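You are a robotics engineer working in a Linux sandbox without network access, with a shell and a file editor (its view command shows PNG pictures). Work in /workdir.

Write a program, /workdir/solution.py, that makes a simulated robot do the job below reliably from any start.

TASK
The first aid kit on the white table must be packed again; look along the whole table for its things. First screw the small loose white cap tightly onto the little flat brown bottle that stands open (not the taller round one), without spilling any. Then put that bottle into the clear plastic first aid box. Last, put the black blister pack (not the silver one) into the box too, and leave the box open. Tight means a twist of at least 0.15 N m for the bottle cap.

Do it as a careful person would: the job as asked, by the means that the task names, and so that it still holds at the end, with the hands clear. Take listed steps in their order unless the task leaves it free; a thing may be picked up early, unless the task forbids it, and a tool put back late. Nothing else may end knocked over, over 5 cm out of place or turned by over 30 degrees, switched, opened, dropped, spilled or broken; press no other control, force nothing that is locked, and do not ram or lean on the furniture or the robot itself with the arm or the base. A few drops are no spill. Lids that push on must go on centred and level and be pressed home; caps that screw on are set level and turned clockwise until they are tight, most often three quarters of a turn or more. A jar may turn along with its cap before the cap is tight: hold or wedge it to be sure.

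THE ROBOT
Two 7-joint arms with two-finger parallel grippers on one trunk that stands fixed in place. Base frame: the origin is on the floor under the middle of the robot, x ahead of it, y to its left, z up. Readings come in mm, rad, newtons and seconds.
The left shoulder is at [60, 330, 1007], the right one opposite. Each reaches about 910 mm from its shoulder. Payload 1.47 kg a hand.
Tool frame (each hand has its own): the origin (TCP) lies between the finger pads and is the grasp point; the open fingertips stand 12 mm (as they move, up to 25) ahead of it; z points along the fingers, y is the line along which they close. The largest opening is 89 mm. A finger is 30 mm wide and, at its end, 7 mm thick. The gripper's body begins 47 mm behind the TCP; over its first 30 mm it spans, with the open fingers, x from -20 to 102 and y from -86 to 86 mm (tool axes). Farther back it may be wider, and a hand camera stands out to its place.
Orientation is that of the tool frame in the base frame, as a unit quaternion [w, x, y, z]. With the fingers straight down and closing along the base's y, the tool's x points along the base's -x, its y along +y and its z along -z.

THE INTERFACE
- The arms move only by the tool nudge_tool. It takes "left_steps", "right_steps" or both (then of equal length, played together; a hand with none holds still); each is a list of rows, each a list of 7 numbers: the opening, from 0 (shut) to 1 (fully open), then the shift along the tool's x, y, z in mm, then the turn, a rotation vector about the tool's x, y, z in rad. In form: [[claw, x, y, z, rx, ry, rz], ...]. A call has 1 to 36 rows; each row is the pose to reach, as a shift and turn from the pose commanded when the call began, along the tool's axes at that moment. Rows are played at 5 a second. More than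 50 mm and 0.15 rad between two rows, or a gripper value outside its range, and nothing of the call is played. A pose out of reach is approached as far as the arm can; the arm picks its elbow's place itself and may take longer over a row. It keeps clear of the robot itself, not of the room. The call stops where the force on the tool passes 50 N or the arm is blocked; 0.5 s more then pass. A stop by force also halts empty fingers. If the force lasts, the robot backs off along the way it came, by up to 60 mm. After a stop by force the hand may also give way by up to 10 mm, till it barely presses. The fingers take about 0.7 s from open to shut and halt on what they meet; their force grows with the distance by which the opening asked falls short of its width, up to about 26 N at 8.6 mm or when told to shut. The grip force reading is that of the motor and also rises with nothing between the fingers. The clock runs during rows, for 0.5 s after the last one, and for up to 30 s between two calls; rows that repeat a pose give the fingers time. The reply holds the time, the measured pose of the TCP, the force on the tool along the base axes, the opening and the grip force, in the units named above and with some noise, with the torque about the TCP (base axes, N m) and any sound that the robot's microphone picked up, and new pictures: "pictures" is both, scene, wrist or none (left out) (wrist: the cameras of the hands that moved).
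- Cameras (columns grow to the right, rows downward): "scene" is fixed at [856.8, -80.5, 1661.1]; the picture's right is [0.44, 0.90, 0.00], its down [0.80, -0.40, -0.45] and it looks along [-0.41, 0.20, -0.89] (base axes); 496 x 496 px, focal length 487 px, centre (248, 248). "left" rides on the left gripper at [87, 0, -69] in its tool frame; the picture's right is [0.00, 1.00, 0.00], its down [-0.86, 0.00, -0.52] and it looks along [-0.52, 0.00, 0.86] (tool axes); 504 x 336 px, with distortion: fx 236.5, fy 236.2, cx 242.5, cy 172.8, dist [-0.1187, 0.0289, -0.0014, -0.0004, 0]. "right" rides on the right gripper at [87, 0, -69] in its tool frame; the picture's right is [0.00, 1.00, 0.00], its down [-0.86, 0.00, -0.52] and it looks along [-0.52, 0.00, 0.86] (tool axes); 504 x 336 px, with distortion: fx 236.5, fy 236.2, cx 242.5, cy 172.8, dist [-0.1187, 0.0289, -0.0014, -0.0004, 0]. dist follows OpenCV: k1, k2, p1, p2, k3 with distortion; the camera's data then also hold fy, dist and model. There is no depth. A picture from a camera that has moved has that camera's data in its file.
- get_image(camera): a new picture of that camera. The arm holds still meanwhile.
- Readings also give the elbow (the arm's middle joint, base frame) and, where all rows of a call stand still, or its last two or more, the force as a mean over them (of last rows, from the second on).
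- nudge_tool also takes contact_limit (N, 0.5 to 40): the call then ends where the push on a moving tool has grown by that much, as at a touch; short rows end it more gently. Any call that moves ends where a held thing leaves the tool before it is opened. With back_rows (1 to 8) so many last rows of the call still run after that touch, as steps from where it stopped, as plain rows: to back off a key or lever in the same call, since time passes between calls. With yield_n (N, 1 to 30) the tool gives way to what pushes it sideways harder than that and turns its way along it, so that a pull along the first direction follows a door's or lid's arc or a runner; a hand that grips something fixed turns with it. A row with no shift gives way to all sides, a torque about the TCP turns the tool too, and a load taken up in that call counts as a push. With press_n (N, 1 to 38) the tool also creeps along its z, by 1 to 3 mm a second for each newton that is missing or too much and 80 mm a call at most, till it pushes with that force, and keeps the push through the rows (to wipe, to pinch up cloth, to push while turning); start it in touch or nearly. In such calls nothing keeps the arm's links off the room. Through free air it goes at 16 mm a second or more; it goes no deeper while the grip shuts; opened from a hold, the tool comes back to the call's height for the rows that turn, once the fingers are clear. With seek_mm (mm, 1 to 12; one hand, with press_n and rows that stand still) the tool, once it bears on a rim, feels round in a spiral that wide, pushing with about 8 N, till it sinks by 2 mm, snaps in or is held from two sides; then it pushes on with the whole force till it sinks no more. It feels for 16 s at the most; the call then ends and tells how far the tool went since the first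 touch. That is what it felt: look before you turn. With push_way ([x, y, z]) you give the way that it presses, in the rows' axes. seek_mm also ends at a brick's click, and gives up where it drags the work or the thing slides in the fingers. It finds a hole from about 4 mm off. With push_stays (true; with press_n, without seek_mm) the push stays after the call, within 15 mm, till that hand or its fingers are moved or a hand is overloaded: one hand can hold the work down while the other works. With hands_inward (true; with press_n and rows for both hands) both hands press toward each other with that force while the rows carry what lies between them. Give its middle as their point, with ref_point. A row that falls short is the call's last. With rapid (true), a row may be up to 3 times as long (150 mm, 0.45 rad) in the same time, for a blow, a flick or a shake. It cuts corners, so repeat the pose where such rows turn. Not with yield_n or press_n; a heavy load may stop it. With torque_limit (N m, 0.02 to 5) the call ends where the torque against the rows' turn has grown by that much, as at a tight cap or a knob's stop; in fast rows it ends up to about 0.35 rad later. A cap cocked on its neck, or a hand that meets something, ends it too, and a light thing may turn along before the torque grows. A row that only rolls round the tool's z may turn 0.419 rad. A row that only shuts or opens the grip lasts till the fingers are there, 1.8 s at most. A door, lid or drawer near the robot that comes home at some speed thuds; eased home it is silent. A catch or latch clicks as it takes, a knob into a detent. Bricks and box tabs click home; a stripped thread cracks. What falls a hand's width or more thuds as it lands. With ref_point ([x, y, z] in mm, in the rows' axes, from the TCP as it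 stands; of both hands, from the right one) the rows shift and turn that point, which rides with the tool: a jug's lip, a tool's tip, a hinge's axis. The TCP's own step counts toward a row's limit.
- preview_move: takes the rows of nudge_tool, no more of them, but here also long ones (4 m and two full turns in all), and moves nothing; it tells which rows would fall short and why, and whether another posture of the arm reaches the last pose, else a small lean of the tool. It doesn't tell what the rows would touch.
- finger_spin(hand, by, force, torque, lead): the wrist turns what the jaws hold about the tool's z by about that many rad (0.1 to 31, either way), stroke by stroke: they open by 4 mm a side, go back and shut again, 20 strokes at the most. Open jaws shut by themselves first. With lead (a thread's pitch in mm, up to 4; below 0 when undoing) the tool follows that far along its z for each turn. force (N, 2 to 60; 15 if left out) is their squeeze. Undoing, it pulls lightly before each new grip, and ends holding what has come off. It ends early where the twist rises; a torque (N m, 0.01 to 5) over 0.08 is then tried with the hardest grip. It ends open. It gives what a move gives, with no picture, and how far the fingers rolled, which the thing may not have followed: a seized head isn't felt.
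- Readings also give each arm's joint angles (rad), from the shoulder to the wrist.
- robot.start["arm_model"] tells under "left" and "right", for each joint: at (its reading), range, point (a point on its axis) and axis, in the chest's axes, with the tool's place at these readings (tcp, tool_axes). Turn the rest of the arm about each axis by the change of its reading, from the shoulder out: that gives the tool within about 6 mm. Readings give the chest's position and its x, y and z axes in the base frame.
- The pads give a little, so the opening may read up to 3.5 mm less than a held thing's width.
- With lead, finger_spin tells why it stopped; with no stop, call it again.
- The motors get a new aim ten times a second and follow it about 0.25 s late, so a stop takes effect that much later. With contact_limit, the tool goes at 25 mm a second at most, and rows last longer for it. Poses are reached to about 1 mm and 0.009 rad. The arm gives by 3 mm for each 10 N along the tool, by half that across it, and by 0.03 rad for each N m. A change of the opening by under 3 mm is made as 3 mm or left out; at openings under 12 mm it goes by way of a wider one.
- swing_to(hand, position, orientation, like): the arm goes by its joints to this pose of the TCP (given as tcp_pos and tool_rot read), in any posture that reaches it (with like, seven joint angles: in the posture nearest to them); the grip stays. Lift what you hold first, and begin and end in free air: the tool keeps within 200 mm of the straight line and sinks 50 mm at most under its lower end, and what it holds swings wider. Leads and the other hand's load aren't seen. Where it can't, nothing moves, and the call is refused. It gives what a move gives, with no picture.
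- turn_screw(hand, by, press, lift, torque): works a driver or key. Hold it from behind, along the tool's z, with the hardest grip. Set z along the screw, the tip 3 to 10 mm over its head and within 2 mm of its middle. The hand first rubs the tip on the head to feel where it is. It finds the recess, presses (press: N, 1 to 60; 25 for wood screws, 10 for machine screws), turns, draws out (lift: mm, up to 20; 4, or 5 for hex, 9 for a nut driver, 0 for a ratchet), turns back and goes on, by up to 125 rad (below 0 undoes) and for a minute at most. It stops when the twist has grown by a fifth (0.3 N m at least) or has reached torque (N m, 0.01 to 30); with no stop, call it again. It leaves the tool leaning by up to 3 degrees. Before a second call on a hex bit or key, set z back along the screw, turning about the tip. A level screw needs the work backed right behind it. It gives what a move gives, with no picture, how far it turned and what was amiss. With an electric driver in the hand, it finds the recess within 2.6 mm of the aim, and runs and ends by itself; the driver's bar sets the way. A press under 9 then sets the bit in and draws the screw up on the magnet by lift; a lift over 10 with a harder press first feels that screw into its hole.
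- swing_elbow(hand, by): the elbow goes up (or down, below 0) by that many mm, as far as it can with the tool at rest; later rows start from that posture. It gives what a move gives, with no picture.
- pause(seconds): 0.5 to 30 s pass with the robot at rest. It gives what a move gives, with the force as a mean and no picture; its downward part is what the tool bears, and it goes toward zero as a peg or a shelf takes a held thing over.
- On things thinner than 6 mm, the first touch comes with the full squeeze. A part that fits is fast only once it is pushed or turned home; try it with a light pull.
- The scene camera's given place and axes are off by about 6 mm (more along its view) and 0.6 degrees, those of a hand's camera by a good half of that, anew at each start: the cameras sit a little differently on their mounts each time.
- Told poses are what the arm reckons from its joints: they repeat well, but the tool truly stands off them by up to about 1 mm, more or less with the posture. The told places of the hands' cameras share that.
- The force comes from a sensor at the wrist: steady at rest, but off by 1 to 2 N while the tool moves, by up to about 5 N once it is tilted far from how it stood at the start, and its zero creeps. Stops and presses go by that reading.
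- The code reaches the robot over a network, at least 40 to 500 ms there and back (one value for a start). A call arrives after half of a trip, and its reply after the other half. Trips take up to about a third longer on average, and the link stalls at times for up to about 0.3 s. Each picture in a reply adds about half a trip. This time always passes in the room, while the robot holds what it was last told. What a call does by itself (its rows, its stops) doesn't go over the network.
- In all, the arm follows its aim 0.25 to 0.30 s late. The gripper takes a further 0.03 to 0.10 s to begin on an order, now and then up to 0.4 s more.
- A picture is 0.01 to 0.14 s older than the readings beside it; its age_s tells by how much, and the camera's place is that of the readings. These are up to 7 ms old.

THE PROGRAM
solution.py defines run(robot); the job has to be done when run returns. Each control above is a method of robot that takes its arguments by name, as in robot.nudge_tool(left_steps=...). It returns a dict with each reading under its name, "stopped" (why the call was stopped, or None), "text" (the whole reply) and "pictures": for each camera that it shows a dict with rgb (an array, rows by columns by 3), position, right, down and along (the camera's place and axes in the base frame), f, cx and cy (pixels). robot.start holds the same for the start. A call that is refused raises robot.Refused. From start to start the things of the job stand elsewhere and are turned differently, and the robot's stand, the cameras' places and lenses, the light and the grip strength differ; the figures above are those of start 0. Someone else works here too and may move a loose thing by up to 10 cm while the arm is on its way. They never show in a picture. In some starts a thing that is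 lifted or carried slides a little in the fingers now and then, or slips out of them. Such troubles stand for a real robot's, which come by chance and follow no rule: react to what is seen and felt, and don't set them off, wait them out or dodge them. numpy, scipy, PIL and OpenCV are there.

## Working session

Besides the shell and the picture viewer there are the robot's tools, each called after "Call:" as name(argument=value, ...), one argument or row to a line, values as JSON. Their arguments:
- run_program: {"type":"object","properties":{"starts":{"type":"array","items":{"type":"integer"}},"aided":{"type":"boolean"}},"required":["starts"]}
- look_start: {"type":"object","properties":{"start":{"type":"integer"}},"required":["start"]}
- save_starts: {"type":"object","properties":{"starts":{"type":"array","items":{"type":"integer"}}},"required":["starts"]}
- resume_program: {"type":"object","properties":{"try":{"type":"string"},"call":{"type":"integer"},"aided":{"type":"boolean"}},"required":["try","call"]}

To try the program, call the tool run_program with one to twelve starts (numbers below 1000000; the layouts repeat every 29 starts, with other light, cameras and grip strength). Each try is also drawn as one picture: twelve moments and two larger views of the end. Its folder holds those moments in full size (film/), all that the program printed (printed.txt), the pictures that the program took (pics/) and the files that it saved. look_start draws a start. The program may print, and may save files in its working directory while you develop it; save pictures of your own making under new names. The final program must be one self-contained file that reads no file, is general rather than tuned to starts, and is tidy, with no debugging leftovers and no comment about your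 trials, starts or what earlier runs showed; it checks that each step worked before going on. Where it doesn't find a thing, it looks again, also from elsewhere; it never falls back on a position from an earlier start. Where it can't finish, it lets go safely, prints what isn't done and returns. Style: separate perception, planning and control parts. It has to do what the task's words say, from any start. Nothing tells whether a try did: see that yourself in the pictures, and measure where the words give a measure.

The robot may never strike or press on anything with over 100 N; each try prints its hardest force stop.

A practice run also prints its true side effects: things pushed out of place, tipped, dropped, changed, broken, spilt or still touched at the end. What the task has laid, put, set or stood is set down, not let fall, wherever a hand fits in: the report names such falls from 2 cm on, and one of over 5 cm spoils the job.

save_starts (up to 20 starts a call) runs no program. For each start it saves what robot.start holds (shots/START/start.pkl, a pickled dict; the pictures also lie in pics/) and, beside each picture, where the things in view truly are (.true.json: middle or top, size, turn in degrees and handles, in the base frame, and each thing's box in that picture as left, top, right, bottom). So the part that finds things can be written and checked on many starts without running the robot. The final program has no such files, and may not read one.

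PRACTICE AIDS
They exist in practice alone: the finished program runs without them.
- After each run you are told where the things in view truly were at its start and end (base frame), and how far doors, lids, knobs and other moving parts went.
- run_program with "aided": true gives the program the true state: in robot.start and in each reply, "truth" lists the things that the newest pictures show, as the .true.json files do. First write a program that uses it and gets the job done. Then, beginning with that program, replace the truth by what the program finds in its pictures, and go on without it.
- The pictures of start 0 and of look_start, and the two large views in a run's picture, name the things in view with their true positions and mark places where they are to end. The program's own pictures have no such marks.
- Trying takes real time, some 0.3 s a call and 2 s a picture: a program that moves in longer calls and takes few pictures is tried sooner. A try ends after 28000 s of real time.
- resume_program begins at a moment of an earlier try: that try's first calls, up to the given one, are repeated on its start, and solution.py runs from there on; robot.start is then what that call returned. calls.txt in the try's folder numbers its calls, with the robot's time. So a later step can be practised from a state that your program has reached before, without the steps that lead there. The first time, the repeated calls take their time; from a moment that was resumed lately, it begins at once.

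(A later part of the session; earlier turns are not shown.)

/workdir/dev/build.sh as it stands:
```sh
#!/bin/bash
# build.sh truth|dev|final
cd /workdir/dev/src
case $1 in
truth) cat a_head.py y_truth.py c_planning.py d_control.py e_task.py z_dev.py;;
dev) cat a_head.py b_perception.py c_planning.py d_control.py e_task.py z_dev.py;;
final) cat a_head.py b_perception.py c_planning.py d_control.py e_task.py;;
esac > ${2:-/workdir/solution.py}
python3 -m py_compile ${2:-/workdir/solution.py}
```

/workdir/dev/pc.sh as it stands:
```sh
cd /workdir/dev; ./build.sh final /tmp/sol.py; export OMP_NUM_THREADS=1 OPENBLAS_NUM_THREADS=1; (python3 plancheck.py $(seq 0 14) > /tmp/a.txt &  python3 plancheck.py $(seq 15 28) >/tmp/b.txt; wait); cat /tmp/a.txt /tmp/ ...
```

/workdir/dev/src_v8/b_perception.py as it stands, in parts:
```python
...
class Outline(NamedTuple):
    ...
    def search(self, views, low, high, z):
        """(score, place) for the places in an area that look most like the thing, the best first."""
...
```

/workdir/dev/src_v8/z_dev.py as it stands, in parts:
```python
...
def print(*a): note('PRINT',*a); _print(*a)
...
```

```bash
cd /workdir; sed -n 961,1440p solution.py
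```

```text
def along(poses, step=15.0):
    return [pose for start, end in zip(poses, poses[1:]) for pose in start.towards(end, step, step / 80)]


class Plan(NamedTuple):
    """How a hand takes a thing and where it goes with it."""
    side: str
    grip: Grip
    place: Place            # of the thing
    grasp: Pose
    lift: float = 0.0
    onward: tuple = ()      # poses after the lift; at the last one the thing stands at its goal
    goal: Place = None

    def approach(self):
        """The poses from which the hand looks on its way in: well clear, and just short of the thing."""
        return [over(self.grasp, self.grip.opening),
                over(self.grasp, self.grip.opening, self.place.z + self.grip.top + 9)]

    def route(self):
        route = [*self.approach(), self.grasp, self.grasp.raised(self.lift), *self.onward]
        return route + [over(route[-1], self.grip.opening)] if self.goal else route

    def refuge(self):
        """A pose in which the thing can be set down again on bare table."""
        return self.grasp

    def adjusted(self, place):
        """The same plan for a slightly different place of the thing; None if that differs too much."""
        turn = wrap(place.yaw - self.place.yaw, PERIOD[self.grip.kind])
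        if distance(place.xy, self.place.xy) > 12 or abs(turn) > rad(12):
            return None
        xy = place.xy + turned(self.grasp.position[:2] - self.place.xy, turn)
        grasp = Pose(np.r_[xy, self.grasp.position[2]], self.grasp.yaw + turn, self.grasp.tilt)
        return self._replace(place=self.place._replace(xy=place.xy, yaw=self.place.yaw + turn), grasp=grasp)


class HoldPlan(Plan):
    """The left hand's hold on the bottle: from the side and leaning, to leave the neck free for the right hand."""

    @classmethod
    def at(cls, place):
        position = at_height(place.xy + 25 * heading(place.yaw), place.z + 51)
        return cls("left", FACE_GRIP._replace(closing=(0,)), place, Pose(position, place.yaw, rad(-45)))

    def approach(self):
        """The first look is from high up, since the bottle's distance is hard to judge from the side."""
        return [self.grasp.shifted(height * UP - back * self.grasp.axes[:, 2]) for back, height in ((85, 95), (50, 0))]

    def cap_pose(self, height, xy=None):
        """The right hand's pose at the start of a stroke, with the foot of its cap at a height over the table."""
        place = Place(self.place.xy if xy is None else xy, z=TABLE_Z + height)
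        return CAP_GRIP.pose(place, self.grasp.yaw - np.pi + STROKE / 2, 0.0)


class EdgePlan(Plan):
    """The grasp on the pack's overhanging end; the fingers keep their distance from the table's edge."""

    def refuge(self):
        return self.onward[0].raised(-LOW_LIFT)

    def adjusted(self, place):
        inward, aside = Place(self.place.xy, self.grasp.yaw).local(place.xy)
        if not overhangs(inward + PACK_INSET, place.yaw - self.grasp.yaw) or abs(aside) > 12:
            return None
        shift = turned((0, aside), self.grasp.yaw)
        return self._replace(place=self.place._replace(xy=self.place.xy + shift),
                             grasp=self.grasp.shifted(np.r_[shift, 0]))


def overhangs(inset, turn, spare=0.0):
    """Whether the pack lies far and square enough over the table's edge to be taken (mm and degrees to spare)."""
    return inset < PACK_INSET + 6 - spare and abs(wrap(turn, PERIOD["pack"])) < rad(9 - spare)


class Berth(NamedTuple):
    """A place for the pack in the box, with the hand's pose there and the room round both."""
    goal: Place
    release: Pose
    room: float = 0.0

    def gaps(self, cloud):
        """Each obstacle point's distance from the opened hand or from the pack's way down."""
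        beside = np.maximum(np.abs(self.goal.local(cloud)) - max(PACK_HALF), 0)
        return np.minimum(hand_gaps(self.release, PACK_GRIP.width + 10, cloud), np.linalg.norm(beside, axis=1))


def first(items):
    return next(filter(None, items), None)


class Planner:
    """Chooses grasps, places and routes that the arms can follow without touching anything."""

    def __init__(self, arms, world):
        self.arms, self.world = arms, world

    # ---- for any thing ----

    def _arm_can(self, side, route, opening=FULL_OPENING):
        return self.arms[side].can_do(route, self.world.side_limit(), opening)

    def _rooms(self, plan, poses):
        """The room round the hand and the thing that it holds, at each of some poses."""
        kind = plan.grip.kind
        others = np.vstack([self.world.obstacles(kind), self.world.clutter_cloud()])
        tree, load = cKDTree(others), (solid(kind, plan.place) - plan.grasp.position) @ plan.grasp.axes
        return (min(clearance(pose, plan.grip.width, others), tree.query(pose.point(load))[0].min()) for pose in poses)

    def _doable(self, plan):
        way = along([plan.grasp.raised(plan.lift), *plan.onward[:-1]]) if plan.goal else []
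        return (all(room > 4 for room in self._rooms(plan, way))
                and self._arm_can(plan.side, plan.route(), plan.grip.opening))

    def _best(self, rated, most=150):
        """The cheapest of (cost, plan) pairs that can be carried out."""
        return next((plan for _, plan in sorted(rated, key=lambda pair: pair[0])[:most] if self._doable(plan)), None)

    def _within_reach(self, side, pose):
        return distance(pose.point((0, 0, -300))[:2], self.arms[side].base) < 745

    def _grasps(self, grip, sides, place=None, also=np.zeros((0, 3))):
        """(cost, plan) for each way of taking a thing that touches nothing else."""
        place, rated = place or self.world.places[grip.kind], []
        obstacles, clutter = np.vstack([self.world.obstacles(grip.kind), also]), self.world.clutter_cloud()
        for side, (rank, tilt), turn in product(sides, enumerate(grip.tilts), grip.turns):
            azimuth = self.arms[side].azimuth(place.xy)
            twist = wrap(place.yaw + rad(turn) - azimuth)
            grasp = grip.pose(place, azimuth + twist, rad(tilt))
            room = clearance(grasp, grip.opening, obstacles)
            if room > 5 and self._within_reach(side, grasp):
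                cost = (8 * rank + 3 * abs(twist) + distance(place.xy, self.arms[side].base) / 20
                        - min(room, 20) - 3 * clearance(grasp, grip.opening, clutter, 10))
                rated.append((cost, Plan(side, grip, place, grasp)))
        return rated

    def _free_spots(self, near, room, kind):
        """Spots of bare table with this much room round them, the nearest first."""
        spots = np.array(list(product(np.arange(-300, 301, 15), repeat=2))) + near
        spots = spots[self.world.footprints(kind).query(spots)[0] > room]
        return sorted((spot for spot in spots if self.world.beyond(spot) < 45),
                      key=lambda spot: distance(spot, near) + self.world.beyond(spot))

    def _low_ways(self, kind, goal):
        """Ways over bare table to a goal, as their corners: from roomy ones to narrow ones."""
        start, taken = self.world.places[kind].xy, self.world.footprints(kind)

        def free(a, b, room):
            spots = np.linspace(a, b, 40)
            leaving = taken.query(start)[0] - 2 + np.linalg.norm(spots - start, axis=1) / 4
            return np.all(taken.query(spots)[0] >= np.minimum(np.minimum(room, leaving), taken.query(goal)[0] - 2))

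        for room in (55, 80, 40):
            if free(start, goal, room):
                yield []
            else:
                corners = [spot for spot in self._free_spots((start + goal) / 2, room, kind)
                           if free(start, spot, room) and free(spot, goal, room)]
                if corners:
                    yield [min(corners, key=lambda spot: distance(start, spot) + distance(spot, goal))]

    def _releases(self, grasps, goal, least_room=3):
        """(cost, plan, pose) for each pose in which a grasp sets its thing down, as it stood, at a goal."""
        obstacles = self.world.obstacles(grasps[0][1].grip.kind) if grasps else None
        for cost, plan in grasps:
            grip, period = plan.grip, PERIOD[plan.grip.kind]
            least = wrap(goal.yaw - plan.place.yaw, period)
            for turn in (least, least - np.copysign(period, least)):
                release = grip.pose(goal, plan.grasp.yaw + turn, plan.grasp.tilt)
                room = clearance(release, grip.width + 10, obstacles) if self._within_reach(plan.side, release) else 0
                if room > least_room:
                    yield cost + 4 * abs(turn) - min(room, 15), plan._replace(goal=goal), release

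    def _low_carry(self, grasps, goal, lift):
        """Move a thing just over the table, turning it on the way or at the goal."""
        for corners in self._low_ways(grasps[0][1].grip.kind, goal.xy) if grasps else ():
            rated = []
            for (cost, plan, release), late in product(self._releases(grasps, goal), (False, True)):
                yaw = plan.grasp.yaw if late else (plan.grasp.yaw + release.yaw) / 2
                way = [plan.grip.pose(goal._replace(xy=xy), yaw, release.tilt) for xy in corners + late * [goal.xy]]
                onward = (*(pose.raised(lift) for pose in [*way, release]), release)
                rated.append((cost + late, plan._replace(lift=lift, onward=onward)))
            plan = self._best(rated)
            if plan:
                return plan
        return None

    def _high_carry(self, plan, low, release, height):
        """Stay low for as long as the table is bare, then rise by a height, go across and come down."""
        way = along([low, release.raised(low.position[2] - release.position[2])])
        roomy = list(takewhile(lambda pair: pair[1] > 29, zip(way, self._rooms(plan, way))))
        foot = roomy[-1][0] if roomy else low
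        top = foot.raised(height)
        return plan._replace(onward=(low, foot, top, release.raised(top.position[2] - release.position[2]), release))

    def _over_the_rim(self, grasps, goal, least_room=3):
        return self._best([(cost, self._high_carry(plan._replace(lift=LOW_LIFT), plan.grasp.raised(LOW_LIFT), release,
                                                   RIM_HEIGHT + SLIDE_ROOM - LOW_LIFT))
                           for cost, plan, release in self._releases(grasps, goal, least_room)])

    def shift(self, grips, goal):
        """Move a thing across the table: just over it where the way is free, else over what lies between."""
        return (first(self._low_carry(self._grasps(grip, self.arms), goal, LOW_LIFT) for grip in grips)
                or first(self._over_the_rim(self._grasps(grip, self.arms), goal) for grip in grips))

    def nearer_spot(self, kind, side, hold=None):
        """A roomy spot where a thing is within easy reach of a hand, also while the other one holds the bottle."""
        base, place = self.arms[side].base, self.world.places[kind]
        spots = self._free_spots(base + (place.xy - base) * min(1, 560 / distance(place.xy, base)), 90, kind)
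        return first(Place(spot, place.yaw) for spot in spots
                     if distance(spot, place.xy) > 30 and (hold is None or self.beside(hold, spot)))

    # ---- for a fallen bottle ----

    def stand_up(self, kind, place=None):
        """A hand takes the bottle, leaning over its cap, and tips it onto its foot by a quarter turn."""
        rated, lift = [], 34.0
        for cost, plan in self._grasps(FALLEN_GRIPS[kind]._replace(tilts=(50, 56), turns=(180,)), self.arms, place):
            foot = (plan.place.points((-BOTTLE_WAIST, 0), FALLEN[kind][1]) - plan.grasp.position) @ plan.grasp.axes
            tipped = plan.grasp._replace(tilt=plan.grasp.tilt - np.pi / 2)
            release = tipped.raised(TABLE_Z - tipped.point(foot)[2])
            plan = plan._replace(lift=lift, onward=(tipped.raised(lift), release), goal=plan.place)
            if (min(self._rooms(plan, [plan.grasp, release])) > 8
                    and self._arm_can(plan.side, [*plan.route(), self.arms[plan.side].entry(release)])):
                rated.append((cost, plan))
        return self._best(rated)

    def make_room_to_stand(self, kind):
        """Move the bottle to a roomy spot, and turn it so that a hand can tip it there."""
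        goals = (Place(spot, self.arms["left"].azimuth(spot) + turn)
                 for spot in self._free_spots(self.world.places[kind].xy, 80, kind)[::4]
                 for turn in rad([90, -90, 135, -135]))
        roomy = (goal for goal in goals
                 if all(self.stand_up(kind, goal._replace(yaw=goal.yaw + turn)) for turn in rad([0, -6, 6])))
        grip = FALLEN_GRIPS[kind]
        return first(self.shift([grip, grip._replace(tip_height=grip.top / 2 - 5)], goal) for goal in islice(roomy, 12))

    def slide_clear(self, kind):
        """Slide the bottle, under the fingertips, away from whatever keeps the fingers from getting round it."""
        place, top = self.world.places[kind], FALLEN_GRIPS[kind].top
        grasps = self._grasps(DRAG_GRIP._replace(kind=kind, tip_height=top, top=top), self.arms)
        spots = [spot for spot in self._free_spots(place.xy, 80, kind) if distance(spot, place.xy) > 30]
        return first(self._low_carry(grasps, Place(spot, place.yaw), 0.0) for spot in spots[:60:4])

    # ---- for the capping ----

    def hold_at(self, place, least_room=10):
        """The left hand's hold on the bottle at a place, if both hands can work on it there."""
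        turn = wrap(place.yaw - HOLD_YAWS.mean(), PERIOD["bottle"])
        hold = HoldPlan.at(place._replace(yaw=HOLD_YAWS.mean() + turn))
        others = np.vstack([self.world.obstacles("bottle"), self.world.clutter_cloud()])
        seat = hold.cap_pose(BOTTLE_HEIGHT - CAP_SEAT_DEPTH)
        way = along(hold.route(), 30)[::-1]
        if (abs(turn) < rad(24) and all(clearance(pose, hold.grip.opening, others) > least_room for pose in way)
                and self._arm_can("left", hold.route())
                and self._arm_can("right", [seat.raised(48), seat, seat._replace(yaw=seat.yaw - STROKE)])):
            return hold
        return None

    def beside(self, hold, xy, spare=15.0):
        """Whether the right hand can come down at a spot, clear of the left hand on the bottle and of its wrist."""
        entry, wrist = self.arms["right"].entry(Pose(at_height(xy, 0), 0.0)).position, hold.grasp.point((0, 0, -247))
        return (distance(xy, hold.place.xy) > 60 + 3 * spare
                and min(distance(xy, wrist[:2]), distance(entry[:2], wrist[:2])) > 220 + spare)

    def station(self):
        """A place where the bottle can be capped even if it stands a little askew; beside the cap if possible."""
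        between_hands = (self.arms["left"].base + self.arms["right"].base) / 2 + (510, -20)
        places = [Place(spot, yaw) for spot in self._free_spots(between_hands, 60, "bottle")[:300] for yaw in HOLD_YAWS]
        if "cap" in self.world.places:
            places.sort(key=lambda place: not self.beside(HoldPlan.at(place), self.world.places["cap"].xy))
        return first(place for place in places
                     if all(self.hold_at(place._replace(yaw=place.yaw + turn), 13) for turn in rad([-4, 4])))

    def fetch_cap(self, hold):
        """The right hand takes the cap, upright, and brings it over the held bottle."""
        if not self.beside(hold, self.world.places["cap"].xy, spare=0.0):
            return None
        holder = hold.grasp.point(np.vstack([hand_corners(hold.grip.width), at_height(ring(45), -70)]))
        lift = BOTTLE_HEIGHT + 35
        above = hold.cap_pose(lift)
        return self._best([(cost + 6 * abs(plan.grasp.yaw - above.yaw), plan._replace(lift=lift, onward=(above,)))
                           for cost, plan in self._grasps(CAP_GRIP._replace(tilts=(0,)), ["right"], also=holder)])

    # ---- for the box ----

    def box_lookouts(self, tilt):
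        """Two poses from which the left hand's camera looks down into the box."""
        xy = self.world.places["box"].xy
        routes = ([Pose(at_height(xy + (-70, middle + aside), TABLE_Z + height), 0.0, tilt) for aside in (40, -40)]
                  for height in (170, 220, 270) for middle in (0, -40))
        return first(route for route in routes if self._arm_can("left", route))

    def _in_box(self, *ignored):
        obstacles = self.world.obstacles(*ignored)
        return obstacles[np.all(np.abs(self.world.places["box"].local(obstacles)) < LID_HALF, axis=1)]

    def _floor_places(self, half, turns, obstacles):
        """(room, place) for each place on the box's floor where a thing fits, square with the walls."""
        box, taken = self.world.places["box"], cKDTree(obstacles[:, :2])
        footprint = np.array(list(product(*(np.linspace(-h, h, 9) for h in half))))
        spots = box.points(list(product(*(np.arange(-h + 20, h - 19, 3) for h in FLOOR_HALF))))[:, :2]
        places = [Place(xy, wrap(box.yaw, np.pi) + rad(turn), box.z + FLOOR_HEIGHT) for xy in spots for turn in turns]
        rooms = [taken.query(place.points(footprint)[:, :2])[0].min() for place in places]
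        return [(room, place) for room, place in zip(rooms, places) if room > 3]

    def berths(self):
        """The pack's berths, the roomiest first. The fingertips come to stand on the box's floor."""
        obstacles, berths = self._in_box("pack"), []
        for _, goal in self._floor_places((max(PACK_HALF),) * 2, (0, 90, -90), obstacles):
            for tilt in PACK_GRIP.tilts:
                berth = Berth(goal, PACK_GRIP._replace(tip_height=0).pose(goal, goal.yaw, rad(tilt)))
                if distance(berth.release.point((0, 0, -300))[:2], self.arms["left"].base) < 704:
                    berths.append(berth._replace(room=berth.gaps(obstacles).min() - tilt / 5))
                    break
        return sorted((berth for berth in berths if berth.room > 1), key=lambda berth: -berth.room)

    def stow_bottle(self):
        """The left hand stands the bottle in the box, where it leaves room for the pack."""
        places = self._floor_places(BOTTLE_HALF, (0, 90), self._in_box("bottle"))
        if not places:
            return None
        rooms, goals = map(list, zip(*places))
        clouds = np.array([solid("bottle", goal) for goal in goals])
        spared = np.zeros(len(goals))
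        for berth in self.berths()[:200]:
            unsure = np.flatnonzero((spared < min(berth.room, 12))
                                    & (np.linalg.norm(clouds.mean(axis=1)[:, :2] - berth.goal.xy, axis=1) > 55))
            gaps = berth.gaps(clouds[unsure].reshape(-1, 3)).reshape(len(unsure), clouds.shape[1]).min(axis=1)
            spared[unsure] = np.maximum(spared[unsure], np.minimum(gaps, berth.room))
        grasps = [self._grasps(grip, ["left"]) for grip in BODY_GRIPS]
        inside = self.world.in_box(self.world.places["bottle"].xy)
        order = np.argsort(-np.minimum(spared, rooms) - spared / 10)
        for least in (7, 5, 3, 1.5):
            for options in grasps:
                fitting = (goals[k] for k in order if min(spared[k], rooms[k]) > least
                           and first(self._releases(options, goals[k], least)))
                plan = first(self._low_carry(options, goal, LOW_LIFT) if inside
                             else self._over_the_rim(options, goal, least) for goal in islice(fitting, 6))
                if plan:
                    return plan
        return None

    # ---- for the pack ----

    def _edge_spots(self, inset=PACK_INSET):
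        """Places along the table's edge, the nearest to the pack first."""
        edge = self.world.edge
        aside = edge.local(self.world.places["pack"].xy)[1]
        for shift in sorted(range(-450, 101, 15), key=abs):
            place = Place(edge.points((inset, aside + shift))[:2], edge.yaw)
            if place.xy[1] < min(self.world.side_limit() - 105, self.world.leftmost() + 10):
                yield place

    def edge_touch(self):
        """Poses in which the left hand's fingers, hanging in front of the table, go to meet its edge."""
        things = np.vstack([self.world.obstacles(), self.world.clutter_cloud()])
        for spot in self._edge_spots():
            grasp = PACK_GRIP._replace(width=DRAG_GRIP.width).pose(spot, spot.yaw, 0.0)
            way = [grasp.shifted(np.r_[inward * heading(spot.yaw), 0]) for inward in (-12, 14)]
            if (clearance(way[1], DRAG_GRIP.width, things) > 10
                    and self._arm_can("left", [over(way[0], DRAG_GRIP.width), *way], DRAG_GRIP.width)):
                return way
        return None

    def _edge_grasp(self, spot, tilt=0.0):
        grasp = PACK_GRIP.pose(spot, spot.yaw, tilt)
        lift = LOW_LIFT - PACK_GRIP.tip_height
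        inboard = grasp.shifted(np.r_[55 * heading(spot.yaw), lift])
        plan = EdgePlan("left", PACK_GRIP, spot, grasp, lift, (inboard,))
        roomy = min(self._rooms(plan, [grasp, inboard])) > 8
        return plan if roomy and self._arm_can("left", plan.route()) else None

    def _drag(self, spot):
        """Slide the pack to a place under the fingertips, which press on the half that stays over the table."""
        start = self.world.places["pack"]
        turn = wrap(spot.yaw - start.yaw, PERIOD["pack"])
        press = start._replace(xy=start.xy + 8 * heading(spot.yaw - turn))
        goal = Place(spot.points((8 - DRAG_LAG, 0))[:2], start.yaw + turn)
        grasps = [(cost, plan._replace(place=press)) for cost, plan in self._grasps(DRAG_GRIP, ["left"], press)]
        plan = self._low_carry(grasps, goal, 0.0)
        if plan and abs(plan.onward[-1].yaw - plan.grasp.yaw - turn) < 0.01:
            return plan._replace(place=start, goal=spot)
        return None

    def _drag_goals(self):
        """Places at the table's edge where the left hand can take the pack; then roomy places on the way there."""
        start, edge = self.world.places["pack"], self.world.edge
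        spots = (spot for spot in self._edge_spots()
                 if all(self._edge_grasp(spot._replace(xy=spot.points((0, aside))[:2])) for aside in (-8, 8)))
        for spot in islice(spots, 4):
            inward, aside = spot.local(start.xy)
            along_edge = abs(aside) > (60 if inward > 22 else 5)        # such a way ends well inside the edge
            yield spot._replace(xy=spot.points((35 * along_edge, 0))[:2])
        inset, yaw = edge.local(start.xy)[0], edge.yaw + wrap(start.yaw - edge.yaw, PERIOD["pack"])
        spots = self._free_spots(start.xy - inset / 2 * heading(edge.yaw), 75, "pack")
        yield from islice((Place(spot, yaw) for spot in spots if 60 < edge.local(spot)[0] < inset - 40), 6)

    def drag_pack(self):
        return first(self._drag(spot) for spot in self._drag_goals())

    def pack_overhangs(self, spare=0.0, tilt=0.0):
        """The grasp on the pack, if it lies ready for that."""
        pack, edge = self.world.places["pack"], self.world.edge
        inset, aside = edge.local(pack.xy)
        if not overhangs(inset, pack.yaw - edge.yaw, spare):
            return None
        return self._edge_grasp(Place(edge.points((PACK_INSET, aside))[:2], edge.yaw), tilt)

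    def stow_pack(self):
        """The left hand takes the overhanging pack, carries it over the rim and the bottle, and lays it in the box."""
        berths, height = self.berths()[:40], FLOOR_HEIGHT + FACE_GRIP.top + 12 - LOW_LIFT
        # As far as it can, the hand leans at the grasp as it will at the release, so that the pack stays level.
        plans = {tilt: first(self.pack_overhangs(tilt=part * tilt) for part in (1, 0.5, 0))
                 for tilt in {berth.release.tilt for berth in berths}}
        return self._best([(-room, self._high_carry(plan._replace(goal=goal), plan.onward[0], release, height))
                           for goal, release, room in berths if (plan := plans[release.tilt])])


# ======================================================================================================
# Control
# ======================================================================================================

class Setback(Exception):
    """A step did not work, and is to be tried again from a fresh look."""


class Link:
    """The robot's controls, with the newest readings."""

    def __init__(self, robot):
        self.robot, self.readings = robot, dict(robot.start)

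    def call(self, control, **arguments):
        try:
            reply = getattr(self.robot, control)(**arguments)
        except self.robot.Refused as refusal:
            raise Setback(f"{control} was refused: {refusal}") from refusal
        self.readings.update(reply)
        return reply


class Hand:
    """Moves and feels with one hand."""
    MOST_ROWS = 36

    def __init__(self, link, arm):
        self.link, self.arm, self.side = link, arm, arm.side
        self.opening = FULL_OPENING                 # as asked for
        self.yaw = np.pi                            # tells which whole turn the wrist is in
        self.way_out = []                           # poses that lead back to free air

    def _read(self, name):
        return np.array(self.link.readings[f"{self.side}_{name}"])

    @property
    def axes(self):
        return Rotation.from_quat(np.roll(self._read("tool_rot"), -1)).as_matrix()

    @property
    def pose(self):
        axes = self.axes
        yaw = self.yaw + wrap(np.arctan2(axes[0, 1], -axes[1, 1]) - self.yaw)
        return Pose(self._read("tcp_pos"), yaw, np.arctan2(axes[2, 0], -axes[2, 2]))

    @property
    def width(self):
        return float(self._read("gripper_width"))

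    @property
    def twist(self):
        """The torque against a clockwise turn about the vertical."""
        return float(self._read("torque")[2])

    def holds(self, width, squeeze=6.0):
        return abs(self.width - width) < 5 and self._read("gripper_force") > squeeze

    def _step_to(self, pose):
```

```bash
cd /workdir; sed -n 1441,1980p solution.py
```

```text
        """The shift and turn, in the tool's axes, that lead to a pose."""
        axes = self.axes
        return np.r_[(pose.position - self.pose.position) @ axes, Rotation.from_matrix(axes.T @ pose.axes).as_rotvec()]

    def _nudge(self, steps, **options):
        rows = [[self.opening / FULL_OPENING, *step.tolist()] for step in steps]
        return self.link.call("nudge_tool", pictures="none", **{f"{self.side}_steps": rows}, **options)["stopped"]

    def _play(self, poses, **options):
        """Go through poses as rows; tells why the robot stopped early, if it did."""
        sideways_lean = self._step_to(self.pose)        # a move that was stopped half way may have left one
        if np.linalg.norm(sideways_lean) > 0.06:
            self._nudge(np.linspace(0, sideways_lean, 14))
        for start in range(0, len(poses), self.MOST_ROWS):
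            yaw, part = self.pose.yaw, poses[start:start + self.MOST_ROWS]
            stop = self._nudge([self._step_to(pose) for pose in part], **options)
            self.yaw = (yaw + part[-1].yaw) / 2
            if stop:
                return stop
        return None

    def try_move(self, target, step=45.0, turn=0.13, **options):
        poses = self.pose.towards(target, step, turn) + [target]
        while len(poses) > 20 and abs(poses[-1].yaw - self.pose.yaw) > 2.4:      # a row turns by under half a turn
            stop, poses = self._play(poses[:16], **options), poses[16:]
            if stop:
                return stop
        return self._play(poses, **options)

    def move(self, target, **options):
        stop = self.try_move(target, **options)
        if stop or distance(self.pose.position, target.position) > 8:
            raise Setback(f"the {self.side} hand did not get through: {stop or 'out of reach'}")

    def feel_down(self, depth, force=3.0):
        """Sink slowly until the hand or what it holds touches; tells whether it did."""
        return self.try_move(self.pose.raised(-depth), step=1.0, contact_limit=force) is not None

    def set_fingers(self, opening, pose=None):
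        self.opening = float(np.clip(opening, 0, FULL_OPENING))
        pose = pose or self.pose
        return self._play([pose] * 4)

    def seek(self, radius):
        """Press lightly and feel round until what is held sinks into place."""
        self._play([self.pose] * 3, press_n=6, seek_mm=radius)

    def swing(self, pose):
        joints = self.arm.posture(pose)
        if joints is None:
            raise Setback(f"the {self.side} arm has no posture for a pose")
        orientation = np.roll(Rotation.from_matrix(pose.axes).as_quat(), 1)
        reply = self.link.call("swing_to", hand=self.side, position=pose.position.tolist(),
                               orientation=orientation.tolist(), like=joints.tolist())
        self.yaw = pose.yaw
        if reply["stopped"]:
            raise Setback(f"the {self.side} arm's swing was stopped: {reply['stopped']}")

    def withdraw(self):
        """Go back up to free air."""
        if self.pose.position[2] < SWING_Z - 30:
            if not self.way_out and over(self.pose, self.width).position[2] > self.pose.position[2] + 5:
                self.way_out = [over(self.pose, self.width)]
            while self.way_out:
                self.move(self.way_out.pop(0))
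            self.move(self.arm.entry(self.pose))
        self.way_out = []

    def travel(self, pose, opening=None):
        """Go to a pose by way of free air, arriving in the plain posture."""
        self.withdraw()
        self.swing(self.arm.entry(pose))
        self.opening = self.opening if opening is None else opening
        self.move(pose)

    def park(self):
        rest = Pose(np.array([430.0, self.arm.base[1] - 10 * self.arm.sign, SWING_Z + 40]), 0.0, 0.0)
        if distance(self.pose.position, rest.position) > 10:
            self.withdraw()
            self.swing(rest)

    def grasp(self, pose, grip):
        """Go down round a thing and close on it; tells whether it is held."""
        self.move(pose, step=3, contact_limit=3)
        self.set_fingers(grip.width + 8, pose)
        for opening in grip.closing:
            self.set_fingers(opening, pose)
            if self.holds(grip.width, 12):
                break
        return self.holds(grip.width)

    def carry(self, pose, grip, step):
        """Move with a thing in the fingers; tells whether it is still there."""
        for _ in range(3):
            stop = self.try_move(pose, step=step, turn=step / 170)
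            if not self.holds(grip.width):
                self.set_fingers(self.opening)
                if not self.holds(grip.width):
                    return False
            elif stop:
                break
            if not stop:
                return True
        raise Setback(f"the {self.side} hand did not get through with its load")

    def drag(self, way):
        """Press lightly on what lies under the fingertips and slide it along a way."""
        if not self.feel_down(16, force=2.5):
            raise Setback("the fingertips found nothing to press on")
        start = self.pose
        way = [start] + [pose.raised(start.position[2] - pose.position[2]) for pose in way]
        poses = [pose for a, b in zip(way, way[1:]) for pose in a.towards(b, 6, 0.04)]
        stop = self._play(poses + way[-1:] * 2, press_n=4)
        if stop:
            raise Setback(f"the sliding was stopped: {stop}")

    def set_down(self, release):
        """Lower what is held until it bears, and let go. It may hang lower in the fingers than it was taken."""
        high = self.pose.position[2] - release.position[2] > SLIDE_ROOM + 6
        if not (high and self.try_move(release.raised(SLIDE_ROOM), step=5, contact_limit=4)):
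            self.try_move(release.raised(-6), step=1.5, contact_limit=3)
        if abs(self.pose.position[2] - release.position[2] - SLIDE_ROOM / 2) > SLIDE_ROOM / 2 + 5:
            raise Setback("what is held does not bear where it should")
        self.set_fingers(self.width + 10, self.pose.raised(0.5))


# ======================================================================================================
# The job
# ======================================================================================================

NAMES = {"bottle": "flat brown bottle", "cap": "white cap", "pack": "black blister pack", "box": "first aid box",
         **dict.fromkeys(FALLEN, "fallen bottle")}
TIGHT_TWIST = 0.15
AIMED_TWIST = 0.23
MOST_ATTEMPTS = 6

# The part of the room where the table's things may lie, and the spots over it from which the hands look for them.
TABLE_AREA = (np.array([260.0, -900.0]), np.array([1000.0, 540.0]))
LOOKOUTS = ([("left", (700, 200, 1000)), ("left", (560, 250, 1000)), ("left", (450, 280, 1000)),
             ("right", (700, -160, 1000)), ("right", (560, -200, 1000)), ("right", (450, -130, 1000))],
            [("left", (640, 300, 1060)), ("left", (520, 60, 1060)), ("left", (410, 90, 1000)),
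             ("left", (440, 350, 1060)), ("right", (620, -30, 1060)), ("right", (680, -450, 1100)),
             ("right", (500, -520, 1100)), ("right", (440, -330, 1060))])
LOOK_TILT = rad(25)         # the hand's camera then looks straight down


class Job:
    def __init__(self, robot):
        self.link = Link(robot)
        arms = {side: Arm(robot.start, side) for side in ("left", "right")}
        self.hands = {side: Hand(self.link, arm) for side, arm in arms.items()}
        self.left, self.right = self.hands["left"], self.hands["right"]
        self.world = World()
        self.planner = Planner(arms, self.world)
        self.eyes = Eyes(self.link)
        self.holding = {}           # by side: the plan under which a thing is carried; None if it is only held
        self.edge_felt = False

    # ---- looking ----

    def find(self, kind, views, area, near=None):
        finder = CAPPED_GLASS[kind].find if self.world.capped and kind in CAPPED_GLASS else FINDERS[kind]
        return finder(views, area._replace(edge=self.world.edge), near)

    def locate(self, kind, views, area, near=None):
        place = self.find(kind, views, area, near)
        if place:
            self.world.note(kind, place)
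        return place

    def survey(self, *kinds):
        """Find things anywhere on the table or in the box, looking from more places until all are found."""
        views, wanted = [], list(kinds)
        for lookouts in LOOKOUTS:
            for side, group in groupby(lookouts, key=lambda lookout: lookout[0]):
                hand = self.hands[side]
                hand.withdraw()
                for _, position in group:
                    hand.swing(Pose(np.array(position, float), 0.0, LOOK_TILT))
                    if hand.opening < FULL_OPENING:
                        hand.set_fingers(FULL_OPENING)
                    views.append(self.eyes.view(hand))
                hand.park()
            wanted = [kind for kind in wanted if not self.locate_anywhere(kind, views)]
            if not wanted:
                if not self.edge_felt:
                    self.world.edge = table_edge(views, self.world.seen_at) or self.world.edge
                return views
        raise Setback("the " + " and the ".join(NAMES[kind] for kind in wanted) + " could not be found")

    def locate_anywhere(self, kind, views):
        box = None if kind == "box" else self.world.places.get("box")
        if kind == "cap" and "bottle" in self.world.places:
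            self.world.capped = wears_cap(views, self.world.places["bottle"])
            if self.world.capped:
                self.world.places.pop("cap", None)
                return True
        areas = [Area(*TABLE_AREA, box)]
        if box and kind != "cap":
            areas.append(Area.round(box.xy, 120, box, inside=True))
        if kind == "bottle" and self.world.capped:
            return any(self.locate_capped_bottle(views, area) for area in areas)
        return any(self.locate(kind, views, area) for area in areas)

    def locate_capped_bottle(self, views, area):
        """Find the bottle, which may stand or have fallen over."""
        found = best_of([(glass.likeness(views, place), (kind, place)) for kind, glass in CAPPED_GLASS.items()
                         if (place := self.find(kind, views, area))], 0)
        if found:
            self.world.note(*found)
        return found

    def surroundings(self, place, radius):
        return Area.round(place.xy, radius, self.world.places["box"], self.world.in_box(place.xy))

    def look_again(self, hand, kind):
        """Find a thing near its last known place in a new picture of a hand's camera."""
        last = self.world.places[kind]
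        return self.locate(kind, [self.eyes.view(hand)], self.surroundings(last, 130), last)

    def still_there(self, hand, kind):
        """Whether a close look shows a thing where it was measured from farther off."""
        known = self.world.places[kind]
        seen = self.find(kind, [self.eyes.view(hand)], self.surroundings(known, 60), known)
        return (seen is not None and distance(seen.xy, known.xy) < 8
                and abs(wrap(seen.yaw - known.yaw, PERIOD[kind])) < rad(12))

    def look_round(self):
        views = self.survey("box", "bottle", "cap", "pack")
        if self.world.edge is None:
            raise Setback("the table's edge could not be found")
        known = [solid(kind, place) for kind, place in self.world.places.items()]
        self.world.clutter = table_clutter(views, Area(*TABLE_AREA), self.world.edge, known)

    def inspect_box(self, *kinds):
        """Measure the box and map what lies in it; tells which of some things are among that."""
        self.right.park()
        poses = self.planner.box_lookouts(LOOK_TILT)
        if poses is None:
            raise Setback("the box is out of reach")
        self.left.travel(poses[0], FULL_OPENING)
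        views = [self.eyes.view(self.left)]
        self.left.move(poses[1])
        views.append(self.eyes.view(self.left))
        box = self.locate("box", views, Area.round(self.world.places["box"].xy, 130))
        if box is None:
            raise Setback("the box is not where it was")
        inside = {kind for kind in kinds if self.locate(kind, views, Area.round(box.xy, 120, box, inside=True))}
        self.world.contents = box_contents(views, box, [solid(kind, self.world.places[kind]) for kind in inside])
        return inside

    def feel_edge(self):
        """Feel exactly how far away the table's edge is."""
        hand, way = self.left, self.planner.edge_touch()
        if way is None:
            raise Setback("the table's edge is out of reach")
        hand.travel(over(way[0], DRAG_GRIP.width), DRAG_GRIP.width)
        hand.move(over(way[0], hand.opening, TABLE_Z + 12))
        hand.move(way[0], step=3, contact_limit=3)
        touched = hand.try_move(way[1], step=1.0, contact_limit=2.5)
        touch = hand.pose.point((FINGER_HALF - 0.5, 0, 0))[:2]
        hand.move(way[0])
        if not touched:
            raise Setback("the table's edge is not where it was seen")
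        self.world.edge, self.edge_felt = self.world.edge._replace(xy=touch), True

    # ---- taking and putting ----

    def reach(self, make_plan):
        """Bring the fingers over a thing, looking on the way; a thing that has moved is planned for anew."""
        for _ in range(4):
            plan = make_plan()
            if plan is None:
                return None
            hand, kind = self.hands[plan.side], plan.grip.kind
            for other in self.hands.values():
                if other is not hand and other.side not in self.holding:
                    other.park()
            hand.travel(plan.approach()[0], plan.grip.opening)
            for last_look in (False, True):
                hand.way_out = []
                plan = self.look_and_adjust(hand, plan)
                if plan is None:
                    break
                hand.way_out = plan.approach()[::-1]
                hand.move(plan.approach()[1], step=20)
                if last_look or self.still_there(hand, kind):
                    return plan
                hand.move(plan.approach()[0], step=20)
        raise Setback(f"the {NAMES[kind]} does not stay in place")

    def look_and_adjust(self, hand, plan):
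        """The plan for the thing's place as it is seen now; None if a new plan is needed."""
        kind = plan.grip.kind
        place = self.look_again(hand, kind)
        if place:
            return plan.adjusted(place)
        hand.withdraw()
        if not self.look_again(hand, kind):
            raise Setback(f"the {NAMES[kind]} is not where it was")
        return None

    def close_on(self, plan):
        if not self.hands[plan.side].grasp(plan.grasp, plan.grip):
            raise Setback(f"the fingers did not close on the {NAMES[plan.grip.kind]}")
        self.holding[plan.side] = None

    def carry(self, plan, poses, step):
        hand = self.hands[plan.side]
        self.holding[plan.side], hand.way_out = plan, []
        for pose in poses:
            if len(hand.pose.towards(pose, 2.5, 0.025)) == 1:
                continue
            if not hand.carry(pose, plan.grip, step):
                del self.holding[plan.side]
                raise Setback(f"the {NAMES[plan.grip.kind]} slipped out of the fingers")

    def transfer(self, make_plan, step=15.0):
        """Take a thing and set it down at its goal; tells whether there was a way to."""
        plan = self.reach(make_plan)
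        if plan is None:
            return False
        hand = self.hands[plan.side]
        self.close_on(plan)
        self.carry(plan, [plan.grasp.raised(plan.lift), *plan.onward[:-1]], step)
        hand.set_down(plan.onward[-1])
        del self.holding[plan.side]
        self.world.note(plan.grip.kind, plan.goal)
        hand.move(over(hand.pose, hand.width), step=15)
        return True

    def slide(self, make_plan):
        """Slide a thing over the table to its goal; tells whether there was a way to."""
        plan = self.reach(make_plan)
        if plan is None:
            return False
        hand, kind = self.hands[plan.side], plan.grip.kind
        hand.way_out = []
        hand.drag(plan.onward[:-1])
        hand.move(over(hand.pose, hand.width), step=20)
        self.world.note(kind, plan.goal)
        if not self.look_again(hand, kind):
            raise Setback(f"the {NAMES[kind]} did not come along")
        return True

    def bring_nearer(self, grips, side, hold=None):
        goal = self.planner.nearer_spot(grips[0].kind, side, hold)
        if goal is None or not self.transfer(lambda: self.planner.shift(grips, goal), step=11):
            raise Setback(f"there is no room to take the {NAMES[grips[0].kind]}")

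    def stand_bottle_up(self):
        """Stand the bottle up again if it has fallen over; where it lies too cramped for that, move it first."""
        for _ in range(6):
            kind = first(kind for kind in FALLEN if kind in self.world.places)
            if kind is None:
                return
            if self.transfer(partial(self.planner.stand_up, kind), step=11):
                self.survey("bottle")
            elif not (self.transfer(partial(self.planner.make_room_to_stand, kind), step=11)
                      or self.slide(partial(self.planner.slide_clear, kind))):
                break
        raise Setback("there is no way to stand the fallen bottle up")

    # ---- capping the bottle ----

    def hold_bottle(self):
        """Stand the bottle where both hands can work on it, and hold it there with the left hand."""
        for _ in range(4):
            hold = self.reach(lambda: self.planner.hold_at(self.world.places["bottle"]))
            if hold:
                self.close_on(hold)
                return hold
            goal = self.planner.station()
            if goal is None or not self.transfer(lambda: self.planner.shift(BODY_GRIPS, goal), step=11):
                raise Setback("there is no way to bring the bottle between the hands")
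        raise Setback("the bottle does not stay between the hands")

    def seat_cap(self, plan, hold):
        """Set the held cap on the neck; gives the hand's pose with the cap sunk over it."""
        hand, rim = self.right, plan.grasp.position[2] + BOTTLE_HEIGHT
        for radius in (4, 6, 8):
            self.carry(plan, [hold.cap_pose(BOTTLE_HEIGHT + 35)], 20)
            neck = find_neck(self.eyes.view(hand), hold.place)
            if neck is None:
                raise Setback("the bottle's mouth is not to be seen")
            above = hold.cap_pose(BOTTLE_HEIGHT + 10, neck)
            hand.move(above, step=5, contact_limit=4)
            hand.feel_down(24)
            touch = hand.pose.position[2]
            if touch > rim - CAP_SEAT_DEPTH + 2:
                hand.seek(radius)
            height = hand.pose.position[2]
            sunk = touch - height > CAP_SEAT_DEPTH - 2 or abs(rim - CAP_SEAT_DEPTH - height) < 2
            if sunk and abs(rim - CAP_SEAT_DEPTH - height) < 7 and hand.holds(CAP_GRIP.width):
                return above._replace(position=hand.pose.position)
            hand.move(hand.pose.raised(12), step=4)
        raise Setback("the cap did not go onto the neck")

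    def put_cap_on(self, hold):
        plan = self.reach(lambda: self.planner.fetch_cap(hold))
        if plan is None:
            self.let_go()
            self.bring_nearer([CAP_GRIP], "right", hold)
            raise Setback("the cap had to be moved within reach")
        self.close_on(plan)
        self.carry(plan, [plan.grasp.raised(plan.lift)], 20)
        seat = self.seat_cap(plan, hold)
        self.holding["right"], self.world.capped = None, True
        self.world.note("bottle", hold.place._replace(xy=seat.position[:2]))
        del self.world.places["cap"]
        return seat

    def take_cap_on_neck(self, hold):
        """Take hold of a cap that sits on the neck already."""
        seat = hold.cap_pose(BOTTLE_HEIGHT - CAP_SEAT_DEPTH)
        self.right.travel(seat.raised(45), CAP_GRIP.opening)
        self.close_on(Plan("right", CAP_GRIP, hold.place, seat))
        return seat

    def screw_cap(self, seat):
        """Turn the seated cap clockwise, stroke by stroke, until the wrist feels that it is tight."""
        hand, done, best, slack = self.right, 0.0, 0.0, self.right.twist

        def pose(turn):
            return seat._replace(yaw=seat.yaw - turn).raised(-THREAD_PITCH * (done + turn) / (2 * np.pi))

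        def turn():
            return seat.yaw - hand.pose.yaw

        for stroke in range(12):
            if stroke:
                hand.set_fingers(CAP_GRIP.width + 11)
                hand.move(pose(0))
                slack = hand.twist
                hand.set_fingers(0, pose(0))
                if not hand.holds(CAP_GRIP.width) or not self.left.holds(FACE_GRIP.width):
                    raise Setback("the cap or the bottle is no longer in the fingers")
            if best < 0.06:
                hand.try_move(pose(STROKE), torque_limit=0.08)
            while best < AIMED_TWIST and turn() < STROKE - rad(3):
                hand.try_move(pose(turn() + rad(4)))
                best = max(best, hand.twist - slack)
            done += turn()
            if best >= AIMED_TWIST or (best > TIGHT_TWIST + 0.03 and turn() > rad(60)):
                break
        return best, done

    def cap_bottle(self):
        hold = self.hold_bottle()
        seat = self.take_cap_on_neck(hold) if self.world.capped else self.put_cap_on(hold)
        twist, angle = self.screw_cap(seat)
        if twist < TIGHT_TWIST:
            raise Setback("the cap does not get tight")
        print(f"The cap is tight: {twist:.2f} N m after {np.degrees(angle):.0f} degrees.")

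    # ---- packing ----

    def stow_bottle(self):
        if self.inspect_box("bottle") and self.planner.berths():
            return
        if not self.transfer(self.planner.stow_bottle):
            self.bring_nearer(BODY_GRIPS, "left")
            raise Setback("the bottle had to be moved within reach")
        if not self.inspect_box("bottle"):
            raise Setback("the bottle is not to be seen in the box")

    def slide_pack_to_edge(self):
        for _ in range(6):
            if self.planner.pack_overhangs(spare=2.0):
                return
            if not self.slide(self.planner.drag_pack):
                break
        raise Setback("there is no way to slide the pack to the table's edge")

    def stow_pack(self):
        for _ in range(3):
            if self.world.in_box(self.world.places["pack"].xy):
                break
            if not self.edge_felt:
                self.feel_edge()
            self.slide_pack_to_edge()
            self.inspect_box("bottle")
            self.transfer(self.planner.stow_pack)
        if self.inspect_box("bottle", "pack") != {"bottle", "pack"}:
            raise Setback("the bottle and the pack are not both to be seen in the box")

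    # ---- the whole ----

    def put_back(self, hand, plan):
        """Set a carried thing down on bare table: a bottle that is just over it at once, else where it came from."""
        release = plan.refuge()
        height = hand.pose.position[2] - release.position[2]
        if plan.grip.kind == "bottle" and abs(height) < 2 * LOW_LIFT and not self.world.in_box(hand.pose.position):
            release = hand.pose.raised(-height)
        else:
            safe = max(height, RIM_HEIGHT + SLIDE_ROOM)
            for pose in (hand.pose.raised(safe - height), release.raised(safe)):
                hand.carry(pose, plan.grip, 15)
        hand.set_down(release)

    def let_go(self):
        """Put down whatever is carried, open both hands and take them away."""
        for hand in (self.right, self.left):
            plan = self.holding.pop(hand.side, None)
            if plan and hand.holds(plan.grip.width):
                self.put_back(hand, plan)
            elif over(hand.pose, hand.width).position[2] > hand.pose.position[2] + 5:
                hand.set_fingers(hand.width + (10 if self.world.in_box(hand.pose.position) else 22))
            hand.park()

    def persist(self, step, *kinds):
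        """Do a step; after a setback let go, look for its things anew and do it again. Tells whether it got done."""
        for attempt in range(1, MOST_ATTEMPTS + 1):
            try:
                self.let_go()
                if attempt > 1 and kinds:
                    self.survey("box", *kinds)
                    self.stand_bottle_up()
                step()
                return True
            except (Setback, ValueError, cv2.error) as setback:     # the latter two: a picture that cannot be fitted
                print(f"Attempt {attempt}: {setback}.")
        return False

    def run(self):
        steps = [("find the things on the table", self.look_round),
                 ("screw the cap onto the bottle", self.cap_bottle, "bottle", "cap"),
                 ("put the bottle into the box", self.stow_bottle, "bottle"),
                 ("put the black blister pack into the box", self.stow_pack, "pack")]
        while steps and self.persist(*steps[0][1:]):
            steps.pop(0)
        if not self.persist(lambda: None):
            steps.append(("take the hands away",))
        print("Not done: " + "; ".join(step[0] for step in steps) + "." if steps else "The kit is packed.")


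def run(robot):
    Job(robot).run()
```

```bash
cd /workdir/dev; printf '\n\n' >> src/b_perception.py; ./build.sh final; cd /workdir; grep -n -B4 "^# Planning" solution.py; awk 'length>120{print FILENAME": "FNR}' solution.py; python3 -m pyflakes solution.py 2>&1 | head; python3 - <<'E'
import ast,re
s=open('/workdir/solution.py').read()
t=ast.parse(s)
names=set()
for n in ast.walk(t):
    if isinstance(n,(ast.FunctionDef,ast.ClassDef)): names.add(n.name)
    if isinstance(n,(ast.Import,ast.ImportFrom)):
        for a in n.names: names.add(a.asname or a.name)
for n in t.body:
    if isinstance(n,ast.Assign):
        for x in n.targets:
            if isinstance(x,ast.Name): names.add(x.id)
print([n for n in names if len(re.findall(r'\b'+n+r'\b',s))<2])
print([l for l in s.splitlines() if re.search(r'truth|open\(|imwrite|pickle|debug|trial|start [0-9]',l)])
E
cd dev; timeout 550 ./pc.sh 2>&1 | grep -c "P l"
```

```text
746-        return View(rgb, camera.corrected(error), hand_mask(mounted.corrected(error), hand.width, rgb.shape[:2]))
747-
748-
749-# ======================================================================================================
750:# Planning
python3.13: No module named pyflakes
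[]
[]
29
```

```bash
cd /workdir/dev; ./build.sh final; rm -rf src_v8; cp -r src src_v8; md5sum /workdir/solution.py; tail -3 /workdir/solution.py
```

```text
710226d7679bf0c584af28166c75e241  /workdir/solution.py

def run(robot):
    Job(robot).run()
```

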